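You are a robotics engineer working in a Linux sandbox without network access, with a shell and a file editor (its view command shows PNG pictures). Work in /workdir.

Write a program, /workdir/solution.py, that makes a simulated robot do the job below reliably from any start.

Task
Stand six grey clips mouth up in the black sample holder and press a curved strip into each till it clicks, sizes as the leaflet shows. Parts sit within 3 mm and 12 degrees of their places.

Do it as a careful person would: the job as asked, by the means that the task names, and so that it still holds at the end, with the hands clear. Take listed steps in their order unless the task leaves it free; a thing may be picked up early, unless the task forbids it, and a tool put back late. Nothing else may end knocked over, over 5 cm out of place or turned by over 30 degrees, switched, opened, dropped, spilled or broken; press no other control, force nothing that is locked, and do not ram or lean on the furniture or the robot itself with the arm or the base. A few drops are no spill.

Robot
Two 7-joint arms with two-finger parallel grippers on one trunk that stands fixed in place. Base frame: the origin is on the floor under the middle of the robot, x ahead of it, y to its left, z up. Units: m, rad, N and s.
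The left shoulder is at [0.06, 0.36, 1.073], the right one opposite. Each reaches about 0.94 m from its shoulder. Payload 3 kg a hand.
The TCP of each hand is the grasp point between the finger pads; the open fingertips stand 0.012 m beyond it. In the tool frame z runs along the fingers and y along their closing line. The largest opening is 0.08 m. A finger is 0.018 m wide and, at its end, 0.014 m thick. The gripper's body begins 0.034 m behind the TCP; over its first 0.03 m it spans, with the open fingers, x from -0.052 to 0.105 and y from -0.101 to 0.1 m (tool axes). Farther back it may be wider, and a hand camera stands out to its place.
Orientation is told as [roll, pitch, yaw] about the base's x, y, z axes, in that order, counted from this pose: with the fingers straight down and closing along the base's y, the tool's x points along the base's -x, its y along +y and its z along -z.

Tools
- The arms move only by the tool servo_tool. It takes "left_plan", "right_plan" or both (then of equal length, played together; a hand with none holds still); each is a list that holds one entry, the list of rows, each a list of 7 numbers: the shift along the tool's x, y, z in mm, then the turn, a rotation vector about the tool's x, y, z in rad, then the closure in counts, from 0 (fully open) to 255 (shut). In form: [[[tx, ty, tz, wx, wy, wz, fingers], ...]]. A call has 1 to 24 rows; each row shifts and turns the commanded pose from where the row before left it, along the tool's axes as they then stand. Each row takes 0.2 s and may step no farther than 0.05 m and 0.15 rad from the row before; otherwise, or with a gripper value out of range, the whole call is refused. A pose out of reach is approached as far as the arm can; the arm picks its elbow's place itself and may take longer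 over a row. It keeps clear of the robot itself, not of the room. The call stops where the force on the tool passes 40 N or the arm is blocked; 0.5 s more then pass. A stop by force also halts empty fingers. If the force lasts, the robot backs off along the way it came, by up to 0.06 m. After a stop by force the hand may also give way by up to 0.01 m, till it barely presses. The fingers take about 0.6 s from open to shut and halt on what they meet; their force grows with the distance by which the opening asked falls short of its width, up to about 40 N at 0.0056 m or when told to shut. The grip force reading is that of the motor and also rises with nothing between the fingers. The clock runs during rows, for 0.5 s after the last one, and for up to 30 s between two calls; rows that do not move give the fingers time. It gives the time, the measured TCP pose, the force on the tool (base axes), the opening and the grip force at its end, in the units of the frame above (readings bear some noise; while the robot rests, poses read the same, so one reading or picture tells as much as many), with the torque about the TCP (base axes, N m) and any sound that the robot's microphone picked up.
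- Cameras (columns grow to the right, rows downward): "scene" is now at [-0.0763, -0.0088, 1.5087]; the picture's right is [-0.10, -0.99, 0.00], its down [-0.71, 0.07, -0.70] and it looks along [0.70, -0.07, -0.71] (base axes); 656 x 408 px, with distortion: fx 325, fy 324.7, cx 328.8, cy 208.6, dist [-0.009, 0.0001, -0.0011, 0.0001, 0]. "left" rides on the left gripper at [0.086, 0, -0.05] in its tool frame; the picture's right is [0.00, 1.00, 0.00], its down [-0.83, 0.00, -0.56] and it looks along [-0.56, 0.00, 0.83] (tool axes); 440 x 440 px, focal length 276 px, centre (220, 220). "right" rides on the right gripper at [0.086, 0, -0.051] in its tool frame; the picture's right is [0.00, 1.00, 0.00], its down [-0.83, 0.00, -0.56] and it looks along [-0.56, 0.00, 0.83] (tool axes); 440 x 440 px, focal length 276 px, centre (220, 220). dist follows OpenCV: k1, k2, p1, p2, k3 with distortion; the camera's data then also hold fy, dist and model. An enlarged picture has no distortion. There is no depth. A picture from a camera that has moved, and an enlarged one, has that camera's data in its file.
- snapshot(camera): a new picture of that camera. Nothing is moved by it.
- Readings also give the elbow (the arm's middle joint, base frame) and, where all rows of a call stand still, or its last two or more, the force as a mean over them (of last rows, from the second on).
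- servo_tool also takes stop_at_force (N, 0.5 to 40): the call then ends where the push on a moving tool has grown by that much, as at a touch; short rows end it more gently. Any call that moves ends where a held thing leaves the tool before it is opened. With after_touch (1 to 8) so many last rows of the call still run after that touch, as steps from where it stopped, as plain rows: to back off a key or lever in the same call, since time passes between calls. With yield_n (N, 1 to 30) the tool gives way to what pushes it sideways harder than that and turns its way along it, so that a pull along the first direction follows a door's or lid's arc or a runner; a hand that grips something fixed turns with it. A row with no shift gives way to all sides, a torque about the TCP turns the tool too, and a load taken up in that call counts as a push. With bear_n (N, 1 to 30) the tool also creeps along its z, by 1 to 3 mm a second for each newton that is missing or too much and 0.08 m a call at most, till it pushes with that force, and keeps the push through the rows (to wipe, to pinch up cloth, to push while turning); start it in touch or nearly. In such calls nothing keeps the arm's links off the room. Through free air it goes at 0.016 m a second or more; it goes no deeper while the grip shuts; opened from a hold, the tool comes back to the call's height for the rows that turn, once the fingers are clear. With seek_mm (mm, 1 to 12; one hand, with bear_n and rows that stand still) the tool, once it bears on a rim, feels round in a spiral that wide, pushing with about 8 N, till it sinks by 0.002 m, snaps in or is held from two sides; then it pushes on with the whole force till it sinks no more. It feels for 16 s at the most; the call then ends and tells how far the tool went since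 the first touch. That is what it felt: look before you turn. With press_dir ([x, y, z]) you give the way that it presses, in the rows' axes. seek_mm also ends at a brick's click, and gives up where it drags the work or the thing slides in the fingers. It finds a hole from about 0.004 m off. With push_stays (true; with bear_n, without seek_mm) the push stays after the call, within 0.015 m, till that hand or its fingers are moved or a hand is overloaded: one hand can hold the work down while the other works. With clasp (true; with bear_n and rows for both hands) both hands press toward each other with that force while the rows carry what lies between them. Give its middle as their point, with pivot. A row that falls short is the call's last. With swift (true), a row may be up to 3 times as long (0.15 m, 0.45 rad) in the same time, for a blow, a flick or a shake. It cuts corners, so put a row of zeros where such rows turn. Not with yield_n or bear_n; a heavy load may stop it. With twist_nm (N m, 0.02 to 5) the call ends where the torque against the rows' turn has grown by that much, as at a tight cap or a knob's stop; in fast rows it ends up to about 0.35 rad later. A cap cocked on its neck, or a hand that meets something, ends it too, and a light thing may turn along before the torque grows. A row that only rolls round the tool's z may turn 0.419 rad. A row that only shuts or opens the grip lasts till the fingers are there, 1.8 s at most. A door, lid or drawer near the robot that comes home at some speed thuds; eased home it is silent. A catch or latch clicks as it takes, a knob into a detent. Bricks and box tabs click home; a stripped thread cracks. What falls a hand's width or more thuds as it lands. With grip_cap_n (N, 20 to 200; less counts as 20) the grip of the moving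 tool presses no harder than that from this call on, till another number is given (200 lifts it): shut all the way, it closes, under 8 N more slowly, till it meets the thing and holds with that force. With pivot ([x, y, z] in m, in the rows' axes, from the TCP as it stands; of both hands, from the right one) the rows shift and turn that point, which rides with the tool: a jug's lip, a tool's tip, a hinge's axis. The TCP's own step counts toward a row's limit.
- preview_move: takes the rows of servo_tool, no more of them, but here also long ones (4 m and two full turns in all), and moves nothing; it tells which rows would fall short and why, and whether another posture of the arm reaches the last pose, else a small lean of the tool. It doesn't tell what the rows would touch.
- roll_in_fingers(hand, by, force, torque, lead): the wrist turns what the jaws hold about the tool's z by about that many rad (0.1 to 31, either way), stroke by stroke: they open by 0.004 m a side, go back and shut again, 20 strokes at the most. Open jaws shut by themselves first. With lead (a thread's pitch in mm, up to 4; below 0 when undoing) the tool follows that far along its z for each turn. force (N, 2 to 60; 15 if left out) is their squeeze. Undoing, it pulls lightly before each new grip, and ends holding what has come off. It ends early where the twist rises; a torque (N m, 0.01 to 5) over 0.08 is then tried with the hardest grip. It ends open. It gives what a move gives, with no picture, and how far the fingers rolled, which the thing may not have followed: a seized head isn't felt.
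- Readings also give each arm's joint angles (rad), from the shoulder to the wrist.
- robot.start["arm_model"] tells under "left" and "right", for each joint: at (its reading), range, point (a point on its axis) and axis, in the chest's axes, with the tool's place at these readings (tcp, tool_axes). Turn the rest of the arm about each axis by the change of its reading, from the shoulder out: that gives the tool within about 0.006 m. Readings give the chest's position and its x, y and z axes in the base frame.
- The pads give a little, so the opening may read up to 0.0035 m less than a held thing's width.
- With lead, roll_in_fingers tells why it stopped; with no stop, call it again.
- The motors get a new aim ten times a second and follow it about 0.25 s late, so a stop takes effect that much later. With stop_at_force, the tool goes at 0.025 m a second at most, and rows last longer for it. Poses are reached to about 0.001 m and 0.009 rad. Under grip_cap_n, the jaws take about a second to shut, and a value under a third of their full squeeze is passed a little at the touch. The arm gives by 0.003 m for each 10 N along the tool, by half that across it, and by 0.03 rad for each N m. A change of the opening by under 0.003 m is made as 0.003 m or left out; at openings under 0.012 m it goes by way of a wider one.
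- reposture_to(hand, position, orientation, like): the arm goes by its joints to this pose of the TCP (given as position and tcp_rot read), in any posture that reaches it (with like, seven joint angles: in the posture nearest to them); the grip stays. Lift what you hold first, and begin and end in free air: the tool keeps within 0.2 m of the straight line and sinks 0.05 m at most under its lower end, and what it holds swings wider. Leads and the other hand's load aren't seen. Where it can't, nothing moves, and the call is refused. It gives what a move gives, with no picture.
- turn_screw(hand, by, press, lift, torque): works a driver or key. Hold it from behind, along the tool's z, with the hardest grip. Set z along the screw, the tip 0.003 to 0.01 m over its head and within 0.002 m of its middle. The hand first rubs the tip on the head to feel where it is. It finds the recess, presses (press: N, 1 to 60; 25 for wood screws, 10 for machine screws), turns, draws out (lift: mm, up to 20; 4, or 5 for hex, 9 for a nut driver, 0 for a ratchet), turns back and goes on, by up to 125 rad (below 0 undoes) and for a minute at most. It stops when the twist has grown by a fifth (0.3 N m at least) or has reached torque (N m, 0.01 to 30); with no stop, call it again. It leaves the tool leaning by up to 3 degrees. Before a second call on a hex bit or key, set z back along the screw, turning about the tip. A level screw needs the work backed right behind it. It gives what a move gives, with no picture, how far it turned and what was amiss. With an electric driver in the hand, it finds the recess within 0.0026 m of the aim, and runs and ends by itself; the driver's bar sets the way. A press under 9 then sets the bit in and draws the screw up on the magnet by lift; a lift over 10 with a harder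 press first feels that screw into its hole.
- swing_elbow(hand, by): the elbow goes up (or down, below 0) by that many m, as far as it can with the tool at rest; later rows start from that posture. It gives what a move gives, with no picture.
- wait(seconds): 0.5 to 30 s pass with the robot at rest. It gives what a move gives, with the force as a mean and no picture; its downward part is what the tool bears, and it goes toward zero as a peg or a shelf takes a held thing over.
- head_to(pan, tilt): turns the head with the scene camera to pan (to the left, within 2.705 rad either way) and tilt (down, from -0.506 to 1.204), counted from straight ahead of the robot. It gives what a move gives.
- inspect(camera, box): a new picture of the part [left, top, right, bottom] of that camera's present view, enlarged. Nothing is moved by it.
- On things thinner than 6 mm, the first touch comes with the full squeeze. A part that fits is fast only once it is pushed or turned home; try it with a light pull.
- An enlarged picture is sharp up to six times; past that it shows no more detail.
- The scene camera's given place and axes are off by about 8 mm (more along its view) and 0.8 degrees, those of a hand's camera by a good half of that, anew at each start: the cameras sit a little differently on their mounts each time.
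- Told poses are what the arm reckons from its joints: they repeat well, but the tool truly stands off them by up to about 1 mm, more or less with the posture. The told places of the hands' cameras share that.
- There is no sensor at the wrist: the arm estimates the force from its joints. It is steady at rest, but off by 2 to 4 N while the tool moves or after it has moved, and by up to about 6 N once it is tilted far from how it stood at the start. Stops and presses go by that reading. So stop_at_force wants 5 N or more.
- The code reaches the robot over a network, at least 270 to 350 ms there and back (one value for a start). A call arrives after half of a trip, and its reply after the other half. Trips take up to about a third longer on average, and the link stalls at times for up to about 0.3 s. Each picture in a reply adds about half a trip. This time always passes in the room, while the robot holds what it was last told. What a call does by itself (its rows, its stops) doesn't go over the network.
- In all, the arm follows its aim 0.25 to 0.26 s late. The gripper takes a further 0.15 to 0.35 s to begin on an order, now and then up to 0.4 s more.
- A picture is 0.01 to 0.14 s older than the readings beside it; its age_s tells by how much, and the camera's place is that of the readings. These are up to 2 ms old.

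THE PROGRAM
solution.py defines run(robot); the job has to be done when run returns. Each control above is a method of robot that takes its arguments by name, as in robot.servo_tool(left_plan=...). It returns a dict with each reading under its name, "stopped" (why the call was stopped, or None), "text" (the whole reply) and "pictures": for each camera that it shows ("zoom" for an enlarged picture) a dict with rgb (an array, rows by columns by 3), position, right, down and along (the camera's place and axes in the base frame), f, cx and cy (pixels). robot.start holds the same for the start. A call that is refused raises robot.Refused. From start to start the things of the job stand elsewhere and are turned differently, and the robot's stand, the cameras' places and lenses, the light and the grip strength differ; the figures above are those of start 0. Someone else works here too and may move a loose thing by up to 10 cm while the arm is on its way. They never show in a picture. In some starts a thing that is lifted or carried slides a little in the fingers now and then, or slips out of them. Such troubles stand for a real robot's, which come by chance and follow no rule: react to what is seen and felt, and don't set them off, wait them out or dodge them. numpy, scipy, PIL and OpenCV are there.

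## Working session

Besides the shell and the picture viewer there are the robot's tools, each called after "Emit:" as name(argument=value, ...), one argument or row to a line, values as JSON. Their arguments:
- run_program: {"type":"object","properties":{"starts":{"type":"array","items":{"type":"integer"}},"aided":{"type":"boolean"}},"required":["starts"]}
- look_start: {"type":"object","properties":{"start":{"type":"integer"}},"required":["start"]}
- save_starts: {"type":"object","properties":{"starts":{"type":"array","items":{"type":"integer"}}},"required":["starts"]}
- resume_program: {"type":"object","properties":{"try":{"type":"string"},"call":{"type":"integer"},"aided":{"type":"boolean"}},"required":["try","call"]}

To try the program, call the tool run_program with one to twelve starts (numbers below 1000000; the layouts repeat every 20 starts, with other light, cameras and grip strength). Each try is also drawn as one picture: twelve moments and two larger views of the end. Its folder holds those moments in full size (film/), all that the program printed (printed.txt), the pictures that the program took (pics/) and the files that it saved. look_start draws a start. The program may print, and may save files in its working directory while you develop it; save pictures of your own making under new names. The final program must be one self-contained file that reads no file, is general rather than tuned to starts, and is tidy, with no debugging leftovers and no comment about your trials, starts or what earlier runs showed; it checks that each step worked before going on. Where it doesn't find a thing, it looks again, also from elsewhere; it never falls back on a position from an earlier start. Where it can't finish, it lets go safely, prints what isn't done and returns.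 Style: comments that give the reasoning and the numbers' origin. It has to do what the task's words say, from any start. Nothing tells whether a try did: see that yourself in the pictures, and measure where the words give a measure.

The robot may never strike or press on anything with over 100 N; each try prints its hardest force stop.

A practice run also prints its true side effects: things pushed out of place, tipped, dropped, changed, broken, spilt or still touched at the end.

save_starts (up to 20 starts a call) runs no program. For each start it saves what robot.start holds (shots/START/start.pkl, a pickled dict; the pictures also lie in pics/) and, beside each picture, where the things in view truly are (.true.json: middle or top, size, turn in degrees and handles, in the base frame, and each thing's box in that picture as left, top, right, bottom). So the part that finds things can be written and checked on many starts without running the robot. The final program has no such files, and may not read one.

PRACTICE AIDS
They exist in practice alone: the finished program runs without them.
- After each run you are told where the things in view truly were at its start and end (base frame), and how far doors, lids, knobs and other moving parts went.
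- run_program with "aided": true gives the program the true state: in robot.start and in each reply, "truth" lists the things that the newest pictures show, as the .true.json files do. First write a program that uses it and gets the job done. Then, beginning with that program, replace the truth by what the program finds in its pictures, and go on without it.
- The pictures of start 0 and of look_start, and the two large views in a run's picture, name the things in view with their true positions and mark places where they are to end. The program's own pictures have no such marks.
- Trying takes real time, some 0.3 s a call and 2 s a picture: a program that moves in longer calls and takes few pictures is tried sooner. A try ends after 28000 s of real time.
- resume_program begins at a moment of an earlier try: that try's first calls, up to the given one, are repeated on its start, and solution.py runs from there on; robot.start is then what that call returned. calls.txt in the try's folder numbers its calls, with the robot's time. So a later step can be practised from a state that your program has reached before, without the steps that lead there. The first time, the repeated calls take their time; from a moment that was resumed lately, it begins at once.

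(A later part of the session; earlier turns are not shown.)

View /workdir/pics/scenes0.png

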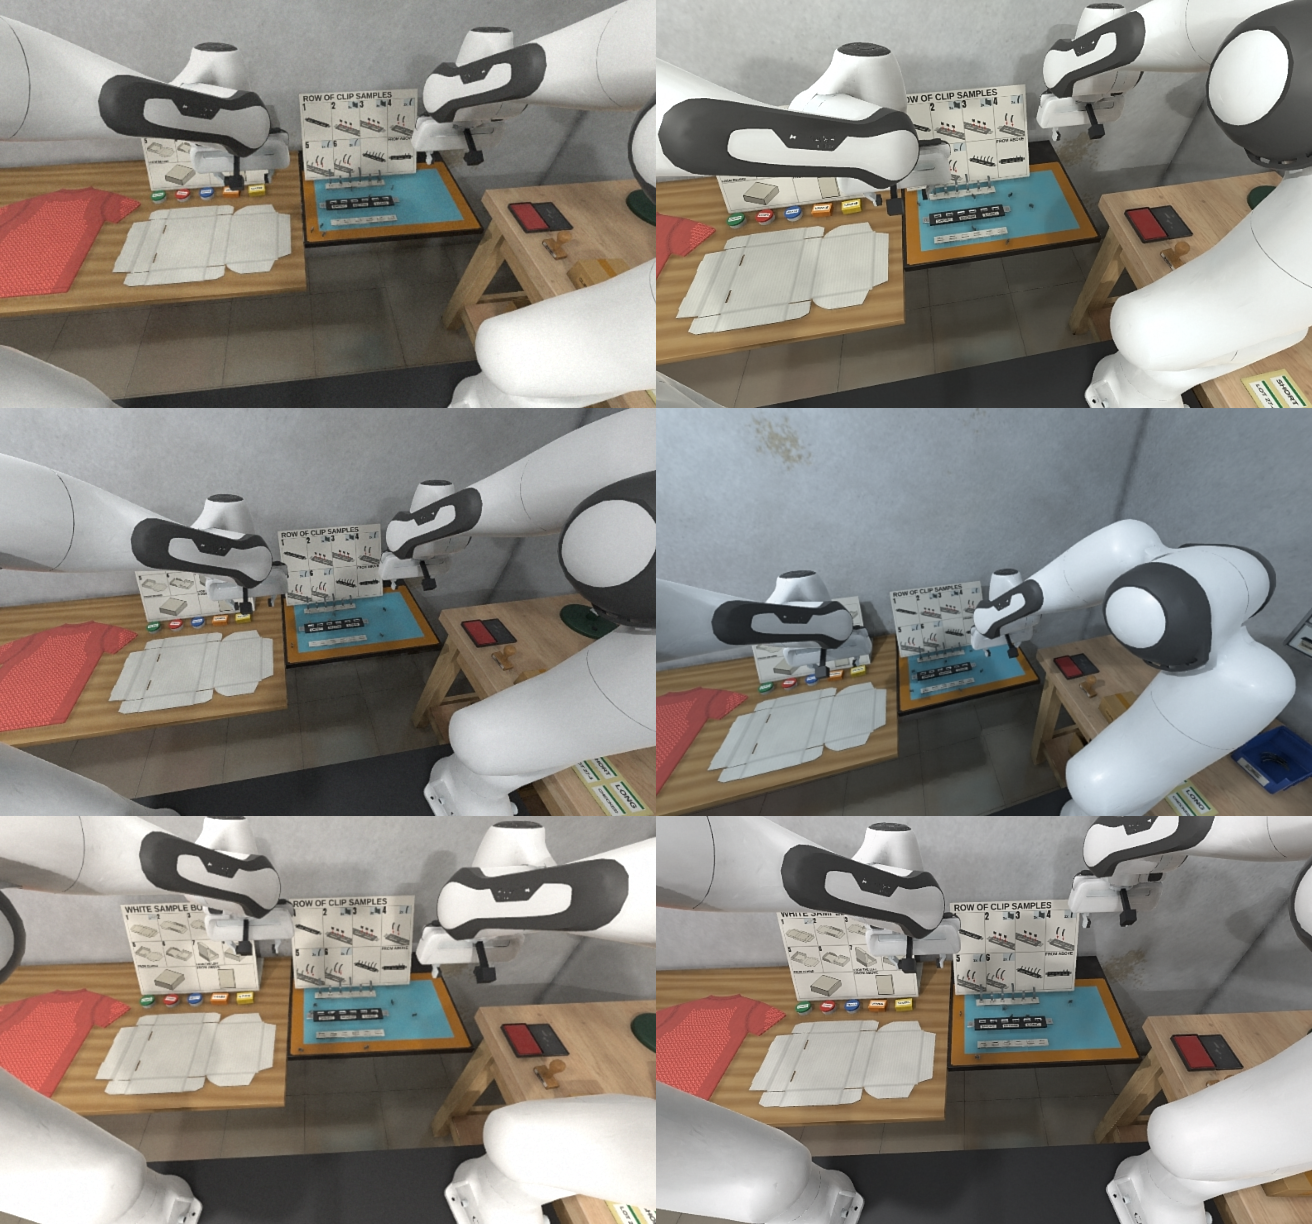

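```bash
cd /workdir; cat > t2.py <<'E'
import pickle, json, numpy as np, cv2
for s in range(20):
    t=json.load(open(f'shots/{s}/pics/000_scene.true.json'))
    st=[th for th in t['things'] if 'strip' in th['name']]
    ox=st[0]['centre'][0]-0.812; oy=st[0]['centre'][1]+0.254
    print('---',s,'off',round(ox,3),round(oy,3), [ (th['name'][:3],round(th['centre'][1]-oy,3), th['yaw']) for th in st] if s<1 else [th['yaw'] for th in st], len(t['things']))
    print('   ',' | '.join(f"{th['centre'][0]-ox:.3f} {th['centre'][1]-oy:.3f} {th['centre'][2]:.3f} y{th['yaw']:.0f} t{th['tilt']}" for th in t['things'] if 'clip' in th['name']))
E
python3 t2.py
cat > solution.py <<'E'
import numpy as np, cv2
from scipy.spatial.transform import Rotation as Rot
def run(robot):
    r=robot.inspect(camera='scene',box=[290,85,430,185])
    print(r['text'])
    r=robot.inspect(camera='scene',box=[300,165,410,235])
    r=robot.inspect(camera='right',box=[240,170,420,320])
    print(r['pictures']['zoom'].keys(), r['pictures']['zoom']['rgb'].shape)
E
```

```text
--- 0 off 0.0 0.0 [('sho', -0.254, -90.0), ('sho', -0.146, -90.0), ('med', -0.29, -90.0), ('med', -0.182, -90.0), ('lon', -0.11, -90.0), ('lon', -0.218, -90.0)] 16
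    0.615 -0.061 0.747 y-35 t0 | 0.778 -0.183 0.747 y175 t0 | 0.770 -0.330 0.747 y154 t0 | 0.723 -0.235 0.755 y146 t0 | 0.599 -0.030 0.747 y-23 t0 | 0.577 -0.065 0.747 y138 t0
--- 1 off -0.1 0.1 [-90.0, -90.0, -90.0, -90.0, -90.0, -90.0] 16
    0.708 -0.406 0.747 y47 t0 | 0.782 -0.233 0.747 y25 t0 | 0.581 -0.299 0.747 y143 t0 | 0.767 -0.352 0.747 y-56 t0 | 0.780 -0.054 0.747 y-153 t0 | 0.648 -0.211 0.747 y-151 t0
--- 2 off -0.05 0.05 [-90.0, -90.0, -90.0, -90.0, -90.0, -90.0] 16
    0.629 -0.031 0.747 y180 t0 | 0.625 -0.367 0.747 y-142 t0 | 0.761 -0.421 0.747 y24 t0 | 0.741 -0.107 0.742 y-90 t90 | 0.741 -0.189 0.742 y74 t90 | 0.764 -0.210 0.747 y38 t0
--- 3 off 0.0 0.1 [-90.0, -90.0, -90.0, -90.0, -90.0, -90.0] 16
    0.760 -0.211 0.747 y128 t0 | 0.742 -0.070 0.747 y104 t0 | 0.588 -0.242 0.747 y-149 t0 | 0.637 -0.057 0.747 y-107 t0 | 0.664 -0.352 0.747 y-57 t0 | 0.800 -0.340 0.747 y100 t0
--- 4 off -0.1 0.1 [-90.0, -90.0, -90.0, -90.0, -90.0, -90.0] 16
    0.569 -0.045 0.747 y71 t0 | 0.757 -0.092 0.747 y92 t0 | 0.568 -0.244 0.747 y-61 t0 | 0.694 -0.422 0.747 y-75 t0 | 0.755 -0.359 0.747 y-169 t0 | 0.723 -0.078 0.748 y27 t74
--- 5 off -0.15 0.1 [-90.0, -90.0, -90.0, -90.0, -90.0, -90.0] 16
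    0.770 -0.187 0.747 y-73 t0 | 0.725 -0.257 0.755 y78 t0 | 0.754 -0.039 0.747 y-5 t0 | 0.725 -0.204 0.755 y147 t0 | 0.792 -0.413 0.747 y100 t0 | 0.578 -0.091 0.747 y79 t0
--- 6 off -0.15 0.05 [-90.0, -90.0, -90.0, -90.0, -90.0, -90.0] 16
    0.734 -0.409 0.747 y78 t0 | 0.739 -0.239 0.742 y-104 t90 | 0.765 -0.163 0.747 y-50 t0 | 0.758 -0.326 0.747 y-39 t0 | 0.578 -0.252 0.747 y-51 t0 | 0.656 -0.249 0.747 y69 t0
--- 7 off -0.1 0.0 [-90.0, -90.0, -90.0, -90.0, -90.0, -90.0] 16
    0.753 -0.100 0.747 y-78 t0 | 0.710 -0.017 0.747 y109 t0 | 0.650 -0.056 0.747 y74 t0 | 0.744 -0.361 0.747 y-179 t0 | 0.765 -0.173 0.747 y-155 t0 | 0.755 -0.265 0.747 y34 t0
--- 8 off -0.15 0.1 [-90.0, -90.0, -90.0, -90.0, -90.0, -90.0] 16
    0.691 -0.385 0.747 y-68 t0 | 0.749 -0.201 0.747 y-76 t0 | 0.720 -0.095 0.755 y178 t0 | 0.793 -0.330 0.747 y-172 t0 | 0.656 -0.394 0.747 y-69 t0 | 0.712 -0.233 0.755 y169 t0
--- 9 off -0.05 0.05 [-90.0, -90.0, -90.0, -90.0, -90.0, -90.0] 16
    0.774 -0.073 0.747 y-109 t0 | 0.735 -0.199 0.747 y108 t0 | 0.730 -0.017 0.747 y53 t0 | 0.599 -0.281 0.742 y99 t90 | 0.662 -0.241 0.747 y-165 t0 | 0.779 -0.259 0.747 y-161 t0
--- 10 off -0.1 0.1 [-90.0, -90.0, -90.0, -90.0, -90.0, -90.0] 16
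    0.667 -0.088 0.747 y9 t0 | 0.576 -0.045 0.747 y-165 t0 | 0.771 -0.063 0.747 y142 t0 | 0.681 -0.033 0.747 y-158 t0 | 0.741 -0.280 0.747 y-16 t0 | 0.758 -0.137 0.747 y61 t0
--- 11 off -0.1 0.1 [-90.0, -90.0, -90.0, -90.0, -90.0, -90.0] 16
    0.760 -0.060 0.747 y-18 t0 | 0.664 -0.053 0.747 y-14 t0 | 0.739 -0.383 0.747 y161 t0 | 0.594 -0.261 0.747 y174 t0 | 0.590 -0.071 0.747 y-64 t0 | 0.586 -0.118 0.747 y-61 t0
--- 12 off -0.15 0.1 [-90.0, -90.0, -90.0, -90.0, -90.0, -90.0] 16
    0.676 -0.053 0.747 y32 t0 | 0.766 -0.136 0.747 y-66 t0 | 0.766 -0.244 0.747 y-55 t0 | 0.697 -0.213 0.755 y-102 t0 | 0.752 -0.370 0.747 y31 t0
--- 13 off -0.1 0.1 [-90.0, -90.0, -90.0, -90.0, -90.0, -90.0] 16
    0.746 -0.265 0.747 y-142 t0 | 0.712 -0.406 0.747 y-36 t0 | 0.816 -0.067 0.747 y-176 t0 | 0.783 -0.075 0.747 y-163 t0 | 0.656 -0.167 0.747 y-89 t0
--- 14 off -0.05 0.1 [-90.0, -90.0, -90.0, -90.0, -90.0, -90.0] 16
    0.650 -0.205 0.742 y87 t90 | 0.626 -0.045 0.747 y-13 t0 | 0.602 -0.408 0.747 y49 t0 | 0.583 -0.191 0.747 y17 t0 | 0.760 -0.016 0.747 y-95 t0 | 0.651 -0.339 0.747 y132 t0
--- 15 off -0.05 0.05 [-90.0, -90.0, -90.0, -90.0, -90.0, -90.0] 16
    0.729 -0.073 0.744 y-163 t86 | 0.701 -0.236 0.755 y-44 t0 | 0.627 -0.047 0.747 y-40 t0 | 0.676 -0.462 0.747 y-180 t0 | 0.664 -0.325 0.747 y-41 t0 | 0.775 -0.058 0.747 y-157 t0
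--- 16 off -0.15 0.1 [-90.0, -90.0, -90.0, -90.0, -90.0, -90.0] 16
    0.757 -0.224 0.747 y106 t0 | 0.667 -0.186 0.747 y165 t0 | 0.772 -0.109 0.747 y-110 t0 | 0.777 -0.036 0.747 y-161 t0 | 0.709 -0.094 0.755 y169 t0 | 0.624 -0.041 0.747 y92 t0
--- 17 off 0.0 0.0 [-90.0, -90.0, -90.0, -90.0, -90.0, -90.0] 16
    0.765 -0.247 0.747 y-64 t0 | 0.652 -0.030 0.747 y157 t0 | 0.653 -0.316 0.747 y74 t0 | 0.699 -0.018 0.747 y56 t0 | 0.762 -0.282 0.747 y-6 t0 | 0.766 -0.104 0.747 y152 t0
--- 18 off -0.15 0.1 [-90.0, -90.0, -90.0, -90.0, -90.0, -90.0] 16
    0.725 -0.114 0.755 y-55 t0 | 0.740 -0.233 0.742 y104 t90 | 0.767 -0.353 0.747 y114 t0 | 0.648 -0.299 0.747 y-68 t0 | 0.613 -0.374 0.747 y5 t0 | 0.692 -0.104 0.755 y29 t0
--- 19 off -0.1 0.1 [-90.0, -90.0, -90.0, -90.0, -90.0, -90.0] 16
    0.712 -0.324 0.750 y-42 t91 | 0.722 -0.423 0.747 y-67 t0 | 0.751 -0.110 0.747 y-139 t0 | 0.677 -0.032 0.747 y28 t0 | 0.670 -0.310 0.742 y94 t90 | 0.625 -0.351 0.747 y-60 t0
```

Emit:
run_program(
  starts=[0],
)

```text
start 0: the program ran to its end; ended at 2 s after 3 calls; force stops 0; side effects: none; picture: runs/003_start0/film.png
truly, at the start (base frame, m): upright grey clip middle [0.615, -0.061, 0.747], turned -35.0 degrees; upright grey clip middle [0.778, -0.183, 0.747], turned 175.0 degrees; upright grey clip middle [0.77, -0.33, 0.747], turned 154.0 degrees; upright grey clip middle [0.723, -0.235, 0.755], turned 146.0 degrees; upright grey clip middle [0.599, -0.03, 0.747], turned -23.0 degrees; upright grey clip middle [0.577, -0.065, 0.747], turned 138.0 degrees; short sample strip middle [0.812, -0.254, 0.762], turned -90.0 degrees; short sample strip middle [0.812, -0.146, 0.762], turned -90.0 degrees; medium sample strip middle [0.817, -0.29, 0.765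], turned -90.0 degrees; medium sample strip middle [0.817, -0.182, 0.765], turned -90.0 degrees; long sample strip middle [0.825, -0.11, 0.768], turned -90.0 degrees; long sample strip middle [0.825, -0.218, 0.768], turned -90.0 degrees; white sample box right lid wing middle [0.48, 0.152, 0.741], turned to 0.0 degrees (shut 90.0, open 0.0); white sample box lid middle [0.595, 0.155, 0.741], turned to 0.0 degrees (shut 90.0, open 0.0); white sample box lid flap middle [0.595, 0.059, 0.741], turned to 0.0 degrees (shut 90.0, open 0.0); white sample box right back ear middle [0.47, 0.256, 0.741], turned to 0.0 degrees (shut 90.0, open 0.0)
truly, at the end (base frame, m): upright grey clip middle [0.615, -0.061, 0.747], turned -35.0 degrees; upright grey clip middle [0.778, -0.183, 0.747], turned 175.0 degrees; upright grey clip middle [0.77, -0.33, 0.747], turned 154.0 degrees; upright grey clip middle [0.723, -0.235, 0.755], turned 146.0 degrees; upright grey clip middle [0.599, -0.03, 0.747], turned -23.0 degrees; upright grey clip middle [0.577, -0.065, 0.747], turned 138.0 degrees; short sample strip middle [0.812, -0.254, 0.762], turned -90.0 degrees; short sample strip middle [0.812, -0.146, 0.762], turned -90.0 degrees; medium sample strip middle [0.817, -0.29, 0.765], turned -90.0 degrees; medium sample strip middle [0.817, -0.182, 0.765], turned -90.0 degrees; long sample strip middle [0.825, -0.11, 0.768], turned -90.0 degrees; long sample strip middle [0.825, -0.218, 0.768], turned -90.0 degrees; white sample box right lid wing middle [0.48, 0.152, 0.741], turned to 0.0 degrees (shut 90.0, open 0.0); white sample box lid middle [0.595, 0.155, 0.741], turned to 0.0 degrees (shut 90.0, open 0.0); white sample box lid flap middle [0.595, 0.059, 0.741], turned to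 0.0 degrees (shut 90.0, open 0.0); white sample box right back ear middle [0.47, 0.256, 0.741], turned to 0.0 degrees (shut 90.0, open 0.0)
truly, parts that move: white sample box right lid wing turns from 90 (shut) to 0 (open) degrees: 0 at the start, 0 to 0 on the way, 0 at the end; white sample box lid turns from 90 (shut) to 0 (open) degrees: 0 at the start, 0 to 0 on the way, 0 at the end; white sample box lid flap turns from 90 (shut) to 0 (open) degrees: 0 at the start, 0 to 0 on the way, 0 at the end; white sample box right back ear turns from 90 (shut) to 0 (open) degrees: 0 at the start, 0 to 0 on the way, 0 at the end
4.11 times; it has an f, cx and cy of its own
dict_keys(['position', 'right', 'down', 'along', 'f', 'cx', 'cy', 'age_s', 'rgb']) (440, 440, 3)
```

```bash
cd /workdir; ls -R runs/003_start0; cat runs/003_start0/calls.txt; cat runs/003_start0/printed.txt; cat runs/003_start0/pics/*zoom*.json
```

```text
runs/003_start0:
calls.txt
film
film.png
pics
printed.txt
solution.py

runs/003_start0/film:
00_0s.png
01_0s.png
02_0s.png
03_0s.png
04_0s.png
05_0s.png
06_2s.png
07_2s.png
08_2s.png
09_2s.png
10_2s.png
11_2s.png

runs/003_start0/pics:
000_left.json
000_left.png
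000_right.json
000_right.png
000_scene.json
000_scene.png
001_zoom.json
001_zoom.png
002_zoom.json
002_zoom.png
003_zoom.json
003_zoom.png
1 0.2 s inspect
2 0.8 s inspect
3 1.4 s inspect
4.11 times; it has an f, cx and cy of its own
dict_keys(['position', 'right', 'down', 'along', 'f', 'cx', 'cy', 'age_s', 'rgb']) (440, 440, 3)
{"position": [-0.0763, -0.0088, 1.5087], "right": [-0.1002, -0.995, 0.0], "down": [-0.7104, 0.0715, -0.7002], "along": [0.6967, -0.0701, -0.714], "f": 1336.2, "cx": 199.5, "cy": 508.7, "age_s": 0.088}{"position": [-0.0763, -0.0088, 1.5087], "right": [-0.1002, -0.995, 0.0], "down": [-0.7104, 0.0715, -0.7002], "along": [0.6967, -0.0701, -0.714], "f": 1908.6, "cx": 173.7, "cy": 256.1, "age_s": 0.099}{"position": [0.4391, -0.3673, 1.1027], "right": [-0.0016, 1.0, -0.0008], "down": [0.826, 0.0018, 0.5636], "along": [0.5636, 0.0002, -0.8261], "f": 674.4, "cx": -48.9, "cy": 158.9, "age_s": 0.097}
```

View /workdir/runs/003_start0/pics/001_zoom.png

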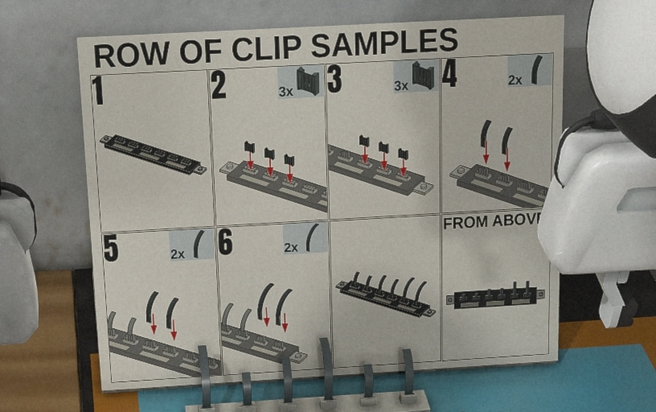

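View /workdir/runs/003_start0/pics/002_zoom.png

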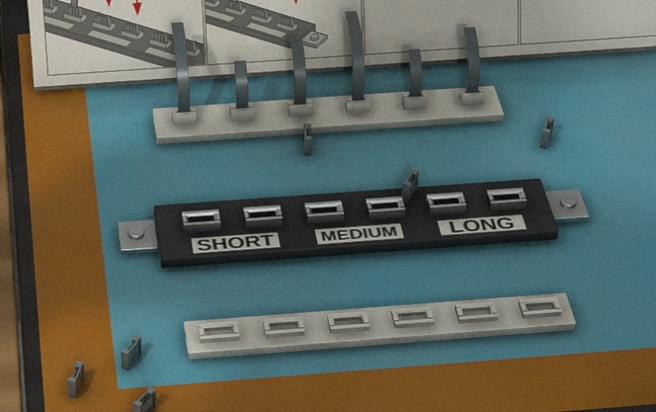

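View /workdir/runs/003_start0/pics/003_zoom.png

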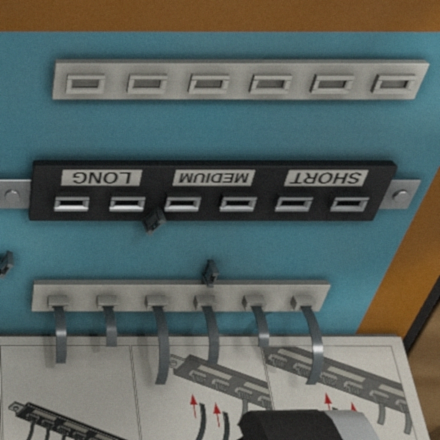

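View /workdir/runs/003_start0/film.png

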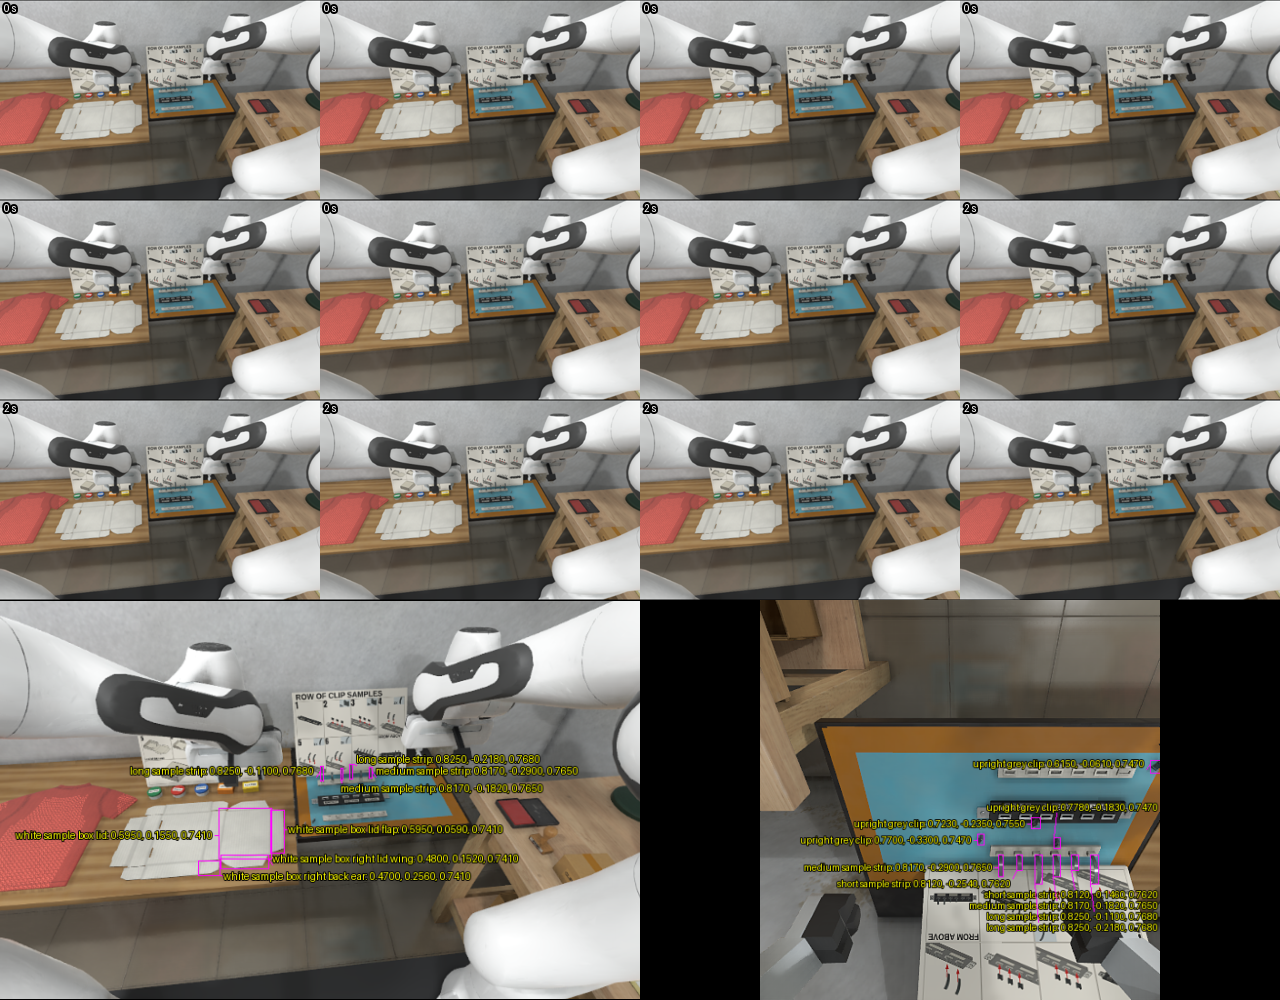

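```bash
mkdir -p /workdir/dev; cd /workdir; cat > dev/lib0.py <<'E'
import numpy as np, cv2, pickle, json
from scipy.spatial.transform import Rotation as Rot
R0=np.diag([-1.,1.,-1.])
def rpy2R(rpy): return Rot.from_euler('xyz',rpy).as_matrix()@R0
def down(yaw=0.,pitch=0.,roll=0.): return Rot.from_euler('xyz',[roll,pitch,yaw]).as_matrix()@R0
def project(pic,P):
    d=np.asarray(P,float)-pic['position']
    z=d@pic['along']
    return np.stack([pic['cx']+pic['f']*(d@pic['right'])/z, pic['cy']+pic['f']*(d@pic['down'])/z],-1)
class Arm:
    def __init__(s,robot,side):
        s.robot=robot; s.side=side; s.take(robot.start); s.grip=0
    def take(s,r):
        s.r=r
        s.p=np.array(r[s.side+'_position']); s.R=rpy2R(r[s.side+'_tcp_rot'])
        s.w=r[s.side+'_width']; s.F=np.array(r[s.side+'_ft_force'])
        return r
    def rows(s,p,R,grip,step=0.04,astep=0.14,n=None):
        rv=Rot.from_matrix(s.R.T@R).as_rotvec()
        d=np.asarray(p)-s.p
        if n is None: n=int(max(1,np.ceil(np.linalg.norm(d)/step),np.ceil(np.linalg.norm(rv)/astep)))
        rows=[];Rc=s.R
        for i in range(n):
            rows.append(list(Rc.T@d/n*1000)+list(rv/n)+[grip])
            Rc=Rc@Rot.from_rotvec(rv/n).as_matrix()
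        return [[float(x) for x in r] for r in rows]
    def move(s,p,R=None,grip=None,step=0.04,hold=0,**kw):
        if R is None: R=s.R
        if grip is not None: s.grip=grip
        rows=s.rows(p,R,s.grip,step)+[[0,0,0,0,0,0,s.grip]]*hold
        while rows:
            r=s.take(s.robot.servo_tool(**{s.side+'_plan':[rows[:24]]},**kw)); rows=rows[24:]
            if r['stopped']: print('STOPPED',r['stopped']); break
        return r
    def zoom(s,P,half):
        pic=s.cam()
        c=project(pic,P)
        box=[int(round(v)) for v in (c[0]-half,c[1]-half,c[0]+half,c[1]+half)]
        return s.robot.inspect(camera=s.side,box=box)['pictures']['zoom']
    def cam(s):
        return dict(position=s.p+s.R@[0.086,0,-0.0505],right=s.R@[0,1,0],down=s.R@[-0.826,0,-0.564],along=s.R@[-0.564,0,0.826],f=276,cx=220,cy=220)
E
cat > dev/e1.py <<'E'
def run(robot):
    A=Arm(robot,'right')
    r=A.move([0.68,-0.2,0.90],down())
    print(r['text']); print(r['pictures'].keys())
    r=A.move([0.70,-0.2,0.80],down())
    print(r['text'])
    A.zoom([0.723,-0.235,0.755],40)
    A.zoom([0.715,-0.182,0.75],40)
    A.zoom([0.778,-0.183,0.747],37)
    A.zoom([0.81,-0.2,0.765],60)
    r=A.move([0.70,-0.2,0.86],down())
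    r=A.move([0.615,-0.061,0.86],down(np.radians(-35)))
    r=A.move([0.615,-0.061,0.775],down(np.radians(-35)))
    A.zoom([0.615,-0.061,0.747],37)
    r=A.move([0.615,-0.061,0.80],down(np.radians(-35)))
    r=A.move([0.615,-0.061,0.80],down(np.radians(55)))
    r=A.move([0.615,-0.061,0.775],down(np.radians(55)))
    print(r['text'])
    A.zoom([0.615,-0.061,0.747],37)
    r=A.move([0.615,-0.061,0.80],down(np.radians(55)))
    r=A.move([0.615,-0.061,0.80],down(np.radians(55),np.radians(30)))
    A.zoom([0.615,-0.061,0.747],37)
    r=A.move([0.615,-0.061,0.9],down(0),grip=255)
    robot.snapshot(camera='right')
    robot.inspect(camera='right',box=[150,150,290,290])
    for b in ([290,85,360,135],[350,85,420,135],[295,135,365,185],[355,130,425,180]):
        robot.inspect(camera='scene',box=b)
E
cat dev/lib0.py dev/e1.py > solution.py
```

```text
(no output)
```

Emit:
run_program(
  starts=[0],
  aided=true,
)

```text
start 0: the program crashed; ended at 6 s after 6 calls; force stops 0; side effects: none; picture: runs/004_start0/film.png
truly, at the start (base frame, m): upright grey clip middle [0.615, -0.061, 0.747], turned -35.0 degrees; upright grey clip middle [0.778, -0.183, 0.747], turned 175.0 degrees; upright grey clip middle [0.77, -0.33, 0.747], turned 154.0 degrees; upright grey clip middle [0.723, -0.235, 0.755], turned 146.0 degrees; upright grey clip middle [0.599, -0.03, 0.747], turned -23.0 degrees; upright grey clip middle [0.577, -0.065, 0.747], turned 138.0 degrees; short sample strip middle [0.812, -0.254, 0.762], turned -90.0 degrees; short sample strip middle [0.812, -0.146, 0.762], turned -90.0 degrees; medium sample strip middle [0.817, -0.29, 0.765], turned -90.0 degrees; medium sample strip middle [0.817, -0.182, 0.765], turned -90.0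 degrees; long sample strip middle [0.825, -0.11, 0.768], turned -90.0 degrees; long sample strip middle [0.825, -0.218, 0.768], turned -90.0 degrees; white sample box right lid wing middle [0.48, 0.152, 0.741], turned to 0.0 degrees (shut 90.0, open 0.0); white sample box lid middle [0.595, 0.155, 0.741], turned to 0.0 degrees (shut 90.0, open 0.0); white sample box lid flap middle [0.595, 0.059, 0.741], turned to 0.0 degrees (shut 90.0, open 0.0); white sample box right back ear middle [0.47, 0.256, 0.741], turned to 0.0 degrees (shut 90.0, open 0.0)
truly, at the end (base frame, m): upright grey clip middle [0.615, -0.061, 0.747], turned -35.0 degrees; upright grey clip middle [0.778, -0.183, 0.747], turned 175.0 degrees; upright grey clip middle [0.77, -0.33, 0.747], turned 154.0 degrees; upright grey clip middle [0.723, -0.235, 0.755], turned 146.0 degrees; upright grey clip middle [0.599, -0.03, 0.747], turned -23.0 degrees; upright grey clip middle [0.577, -0.065, 0.747], turned 138.0 degrees; short sample strip middle [0.812, -0.254, 0.762], turned -90.0 degrees; short sample strip middle [0.812, -0.146, 0.762], turned -90.0 degrees; medium sample strip middle [0.817, -0.29, 0.765], turned -90.0 degrees; medium sample strip middle [0.817, -0.182, 0.765], turned -90.0 degrees; long sample strip middle [0.825, -0.11, 0.768], turned -90.0 degrees; long sample strip middle [0.825, -0.218, 0.768], turned -90.0 degrees; leaflet middle [0.944, -0.23, 0.873], turned -90.0 degrees; white sample box lid flap middle [0.595, 0.059, 0.741], turned to 0.0 degrees (shut 90.0, open 0.0); white sample box right lid wing middle [0.48, 0.152, 0.741], turned to 0.0 degrees (shut 90.0, open 0.0); white sample box lid middle [0.595, 0.155, 0.741], turned to 0.0 degrees (shut 90.0, open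 0.0)
truly, parts that move: white sample box right lid wing turns from 90 (shut) to 0 (open) degrees: 0 at the start, 0 to 0 on the way, 0 at the end; white sample box lid turns from 90 (shut) to 0 (open) degrees: 0 at the start, 0 to 0 on the way, 0 at the end; white sample box lid flap turns from 90 (shut) to 0 (open) degrees: 0 at the start, 0 to 0 on the way, 0 at the end; white sample box right back ear turns from 90 (shut) to 0 (open) degrees: 0 at the start, 0 to 0 on the way, 0 at the end
time: 2.3
left_position: [0.5015, 0.115, 1.0469]
left_tcp_rot: [0.0, 0.0, 0.002]
left_ft_force: [-0.2, -0.3, -0.8]
left_wrist_torque: [0.11, -0.03, -0.11]
left_width: 0.0801
left_finger_force: 0.1
left_joint angles: [0.414, -0.101, 0.093, 2.253, 0.01, 0.99, 0.499]
left_elbow: [0.102, 0.3329, 1.3958]
right_position: [0.6804, -0.1997, 0.8996]
right_tcp_rot: [-0.002, 0.003, 0.002]
right_ft_force: [0.2, 1.3, -0.6]
right_wrist_torque: [-0.07, 0.06, 0.11]
right_width: 0.0801
right_finger_force: 0.1
right_joint angles: [0.155, 0.485, 0.106, 1.857, -0.068, 0.806, 0.295]
right_elbow: [0.2759, -0.317, 1.314]
right joints allow a turn about the tool's z of: [2.269, -4.363]
chest position: [0.0002, 0.0001, 1.073]
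chest axes: [[1.0, 0.0001, -0.0003], [-0.0001, 1.0, -0.0001], [0.0003, 0.0001, 1.0]]
head pan, tilt: [-0.099, 0.796]
dict_keys([])
time: 4.0
left_position: [0.5011, 0.1145, 1.047]
left_tcp_rot: [0.0, 0.0, 0.0]
left_ft_force: [-0.9, -1.8, -0.7]
left_wrist_torque: [0.22, -0.09, -0.09]
left_width: 0.0801
left_finger_force: 0.1
left_joint angles: [0.414, -0.101, 0.093, 2.253, 0.01, 0.99, 0.499]
left_elbow: [0.102, 0.3329, 1.3958]
right_position: [0.6998, -0.2001, 0.8003]
right_tcp_rot: [0.0, 0.002, 0.002]
right_ft_force: [-0.3, 0.7, -0.2]
right_wrist_torque: [-0.05, 0.14, 0.03]
right_width: 0.0801
right_finger_force: 0.0
right_joint angles: [0.166, 0.716, 0.086, 1.761, -0.089, 0.67, 0.298]
right_elbow: [0.325, -0.3091, 1.2579]
right joints allow a turn about the tool's z of: [2.269, -4.363]
chest position: [0.0, -0.0, 1.073]
chest axes: [[1.0, 0.0001, -0.0001], [-0.0001, 1.0, 0.0], [0.0001, 0.0, 1.0]]
head pan, tilt: [-0.099, 0.796]
Traceback (most recent call last):
  File "solution.py", line 51, in run
    A.zoom([0.81,-0.2,0.765],60)
    ~~~~~~^^^^^^^^^^^^^^^^^^^^^^
  File "solution.py", line 39, in zoom
    return s.robot.inspect(camera=s.side,box=box)['pictures']['zoom']
           ~~~~~~~~~~~~~~~^^^^^^^^^^^^^^^^^^^^^^^
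Refused: 453 is not a number from 0 to 440
```

```bash
cd /workdir; python3 - <<'E'
s=open('dev/lib0.py').read()
s=s.replace("c=project(pic,P)\n","c=np.clip(project(pic,P),half,440-half)\n")
open('dev/lib0.py','w').write(s)
E
cat dev/lib0.py dev/e1.py > solution.py
cat > dev/mont.py <<'E'
import sys,cv2,numpy as np
# usage: mont.py out cols files...
out=sys.argv[1]; cols=int(sys.argv[2]); ims=[cv2.imread(f) for f in sys.argv[3:]]
h=max(i.shape[0] for i in ims); w=max(i.shape[1] for i in ims)
T=[]
for i,f in zip(ims,sys.argv[3:]):
    t=np.zeros((h,w,3),np.uint8); t[:i.shape[0],:i.shape[1]]=i
    cv2.putText(t,f.split('/')[-1][:-4],(3,14),0,0.45,(0,255,255),1)
    T.append(t)
while len(T)%cols: T.append(np.zeros((h,w,3),np.uint8))
cv2.imwrite(out,np.vstack([np.hstack(T[k:k+cols]) for k in range(0,len(T),cols)]))
E
```

```text
(no output)
```

Emit:
run_program(
  starts=[0],
  aided=true,
)

```text
start 0: the program ran to its end; ended at 28 s after 24 calls; force stops 0; side effects: none; picture: runs/005_start0/film.png
truly, at the start (base frame, m): upright grey clip middle [0.615, -0.061, 0.747], turned -35.0 degrees; upright grey clip middle [0.778, -0.183, 0.747], turned 175.0 degrees; upright grey clip middle [0.77, -0.33, 0.747], turned 154.0 degrees; upright grey clip middle [0.723, -0.235, 0.755], turned 146.0 degrees; upright grey clip middle [0.599, -0.03, 0.747], turned -23.0 degrees; upright grey clip middle [0.577, -0.065, 0.747], turned 138.0 degrees; short sample strip middle [0.812, -0.254, 0.762], turned -90.0 degrees; short sample strip middle [0.812, -0.146, 0.762], turned -90.0 degrees; medium sample strip middle [0.817, -0.29, 0.765], turned -90.0 degrees; medium sample strip middle [0.817, -0.182, 0.765], turned -90.0 degrees; long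 sample strip middle [0.825, -0.11, 0.768], turned -90.0 degrees; long sample strip middle [0.825, -0.218, 0.768], turned -90.0 degrees; white sample box right lid wing middle [0.48, 0.152, 0.741], turned to 0.0 degrees (shut 90.0, open 0.0); white sample box lid middle [0.595, 0.155, 0.741], turned to 0.0 degrees (shut 90.0, open 0.0); white sample box lid flap middle [0.595, 0.059, 0.741], turned to 0.0 degrees (shut 90.0, open 0.0); white sample box right back ear middle [0.47, 0.256, 0.741], turned to 0.0 degrees (shut 90.0, open 0.0)
truly, at the end (base frame, m): upright grey clip middle [0.615, -0.061, 0.747], turned -35.0 degrees; upright grey clip middle [0.778, -0.183, 0.747], turned 175.0 degrees; upright grey clip middle [0.723, -0.235, 0.755], turned 146.0 degrees; upright grey clip middle [0.599, -0.03, 0.747], turned -23.0 degrees; upright grey clip middle [0.577, -0.065, 0.747], turned 138.0 degrees; short sample strip middle [0.812, -0.254, 0.762], turned -90.0 degrees; short sample strip middle [0.812, -0.146, 0.762], turned -90.0 degrees; medium sample strip middle [0.817, -0.29, 0.765], turned -90.0 degrees; medium sample strip middle [0.817, -0.182, 0.765], turned -90.0 degrees; long sample strip middle [0.825, -0.11, 0.768], turned -90.0 degrees; long sample strip middle [0.825, -0.218, 0.768], turned -90.0 degrees; white sample box lid flap middle [0.595, 0.059, 0.741], turned to 0.0 degrees (shut 90.0, open 0.0); white sample box lid middle [0.595, 0.155, 0.741], turned to 0.0 degrees (shut 90.0, open 0.0); white sample box left lid wing middle [0.71, 0.152, 0.741], turned to 0.0 degrees (shut 90.0, open 0.0); white sample box right lid wing middle [0.48, 0.152, 0.741], turned to 0.0 degrees (shut 90.0, open 0.0); yellow packet middle [0.8, 0.152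, 0.75], turned -85.0 degrees
truly, parts that move: white sample box right lid wing turns from 90 (shut) to 0 (open) degrees: 0 at the start, 0 to 0 on the way, 0 at the end; white sample box lid turns from 90 (shut) to 0 (open) degrees: 0 at the start, 0 to 0 on the way, 0 at the end; white sample box lid flap turns from 90 (shut) to 0 (open) degrees: 0 at the start, 0 to 0 on the way, 0 at the end; white sample box right back ear turns from 90 (shut) to 0 (open) degrees: 0 at the start, 0 to 0 on the way, 0 at the end; white sample box left lid wing turns from 90 (shut) to 0 (open) degrees: 0 at the start, 0 to 0 on the way, 0 at the end
time: 2.2
left_position: [0.5006, 0.1146, 1.0471]
left_tcp_rot: [0.0, 0.0, 0.0]
left_ft_force: [-0.4, -0.5, -0.3]
left_wrist_torque: [0.08, -0.05, -0.09]
left_width: 0.0801
left_finger_force: 0.0
left_joint angles: [0.414, -0.101, 0.093, 2.251, 0.01, 0.99, 0.499]
left_elbow: [0.102, 0.3331, 1.3961]
right_position: [0.6801, -0.1995, 0.9005]
right_tcp_rot: [-0.002, 0.002, 0.002]
right_ft_force: [0.4, 0.6, 0.0]
right_wrist_torque: [0.02, 0.1, 0.08]
right_width: 0.0801
right_finger_force: 0.2
right_joint angles: [0.157, 0.485, 0.105, 1.855, -0.07, 0.808, 0.297]
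right_elbow: [0.2758, -0.317, 1.3141]
right joints allow a turn about the tool's z of: [2.269, -4.363]
chest position: [-0.0004, -0.0001, 1.073]
chest axes: [[1.0, 0.0001, 0.0003], [-0.0001, 1.0, 0.0], [-0.0003, 0.0, 1.0]]
head pan, tilt: [-0.101, 0.796]
dict_keys([])
time: 3.6
left_position: [0.5007, 0.1148, 1.0471]
left_tcp_rot: [0.0, 0.0, 0.0]
left_ft_force: [-1.3, -1.2, -1.0]
left_wrist_torque: [0.17, -0.1, -0.1]
left_width: 0.0801
left_finger_force: 0.0
left_joint angles: [0.414, -0.101, 0.093, 2.251, 0.01, 0.99, 0.499]
left_elbow: [0.1031, 0.3329, 1.3959]
right_position: [0.6998, -0.2, 0.7991]
right_tcp_rot: [0.0, 0.002, 0.002]
right_ft_force: [0.2, 0.8, 0.8]
right_wrist_torque: [-0.07, 0.0, 0.07]
right_width: 0.0801
right_finger_force: 0.0
right_joint angles: [0.166, 0.719, 0.086, 1.756, -0.089, 0.672, 0.298]
right_elbow: [0.3251, -0.3092, 1.256]
right joints allow a turn about the tool's z of: [2.269, -4.363]
chest position: [-0.0004, -0.0, 1.073]
chest axes: [[1.0, 0.0, 0.0003], [0.0, 1.0, 0.0], [-0.0003, 0.0, 1.0]]
head pan, tilt: [-0.101, 0.796]
time: 17.1
left_position: [0.5007, 0.1147, 1.047]
left_tcp_rot: [0.0, 0.0, 0.0]
left_ft_force: [-0.6, -1.8, 0.4]
left_wrist_torque: [0.29, -0.2, 0.02]
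left_width: 0.0801
left_finger_force: 0.0
left_joint angles: [0.414, -0.101, 0.093, 2.251, 0.01, 0.99, 0.499]
left_elbow: [0.1031, 0.3329, 1.3959]
right_position: [0.6155, -0.0608, 0.7762]
right_tcp_rot: [-0.002, 0.0, 0.958]
right_ft_force: [1.8, 1.0, -0.8]
right_wrist_torque: [0.16, 0.21, 0.12]
right_width: 0.0801
right_finger_force: 0.1
right_joint angles: [0.154, 0.742, 0.347, 1.859, -0.414, 0.611, -0.199]
right_elbow: [0.3227, -0.2911, 1.2541]
right joints allow a turn about the tool's z of: [2.967, -3.84]
chest position: [-0.0003, -0.0, 1.073]
chest axes: [[1.0, 0.0, 0.0002], [0.0, 1.0, -0.0001], [-0.0002, 0.0001, 1.0]]
head pan, tilt: [-0.099, 0.796]
```

```bash
cd /workdir; ls runs/005_start0/pics/*.png; python3 dev/mont.py pics/m.png 3 $(ls runs/005_start0/pics/*.png | tail -n +4 | head -9);  python3 dev/mont.py pics/m2.png 2 $(ls runs/005_start0/pics/*.png | tail -n 4)
```

```text
runs/005_start0/pics/000_left.png
runs/005_start0/pics/000_right.png
runs/005_start0/pics/000_scene.png
runs/005_start0/pics/003_zoom.png
runs/005_start0/pics/004_zoom.png
runs/005_start0/pics/005_zoom.png
runs/005_start0/pics/007_zoom.png
runs/005_start0/pics/012_zoom.png
runs/005_start0/pics/017_zoom.png
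runs/005_start0/pics/020_zoom.png
runs/005_start0/pics/023_right.png
runs/005_start0/pics/024_zoom.png
runs/005_start0/pics/025_zoom.png
runs/005_start0/pics/026_zoom.png
runs/005_start0/pics/028_zoom.png
runs/005_start0/pics/029_zoom.png
```

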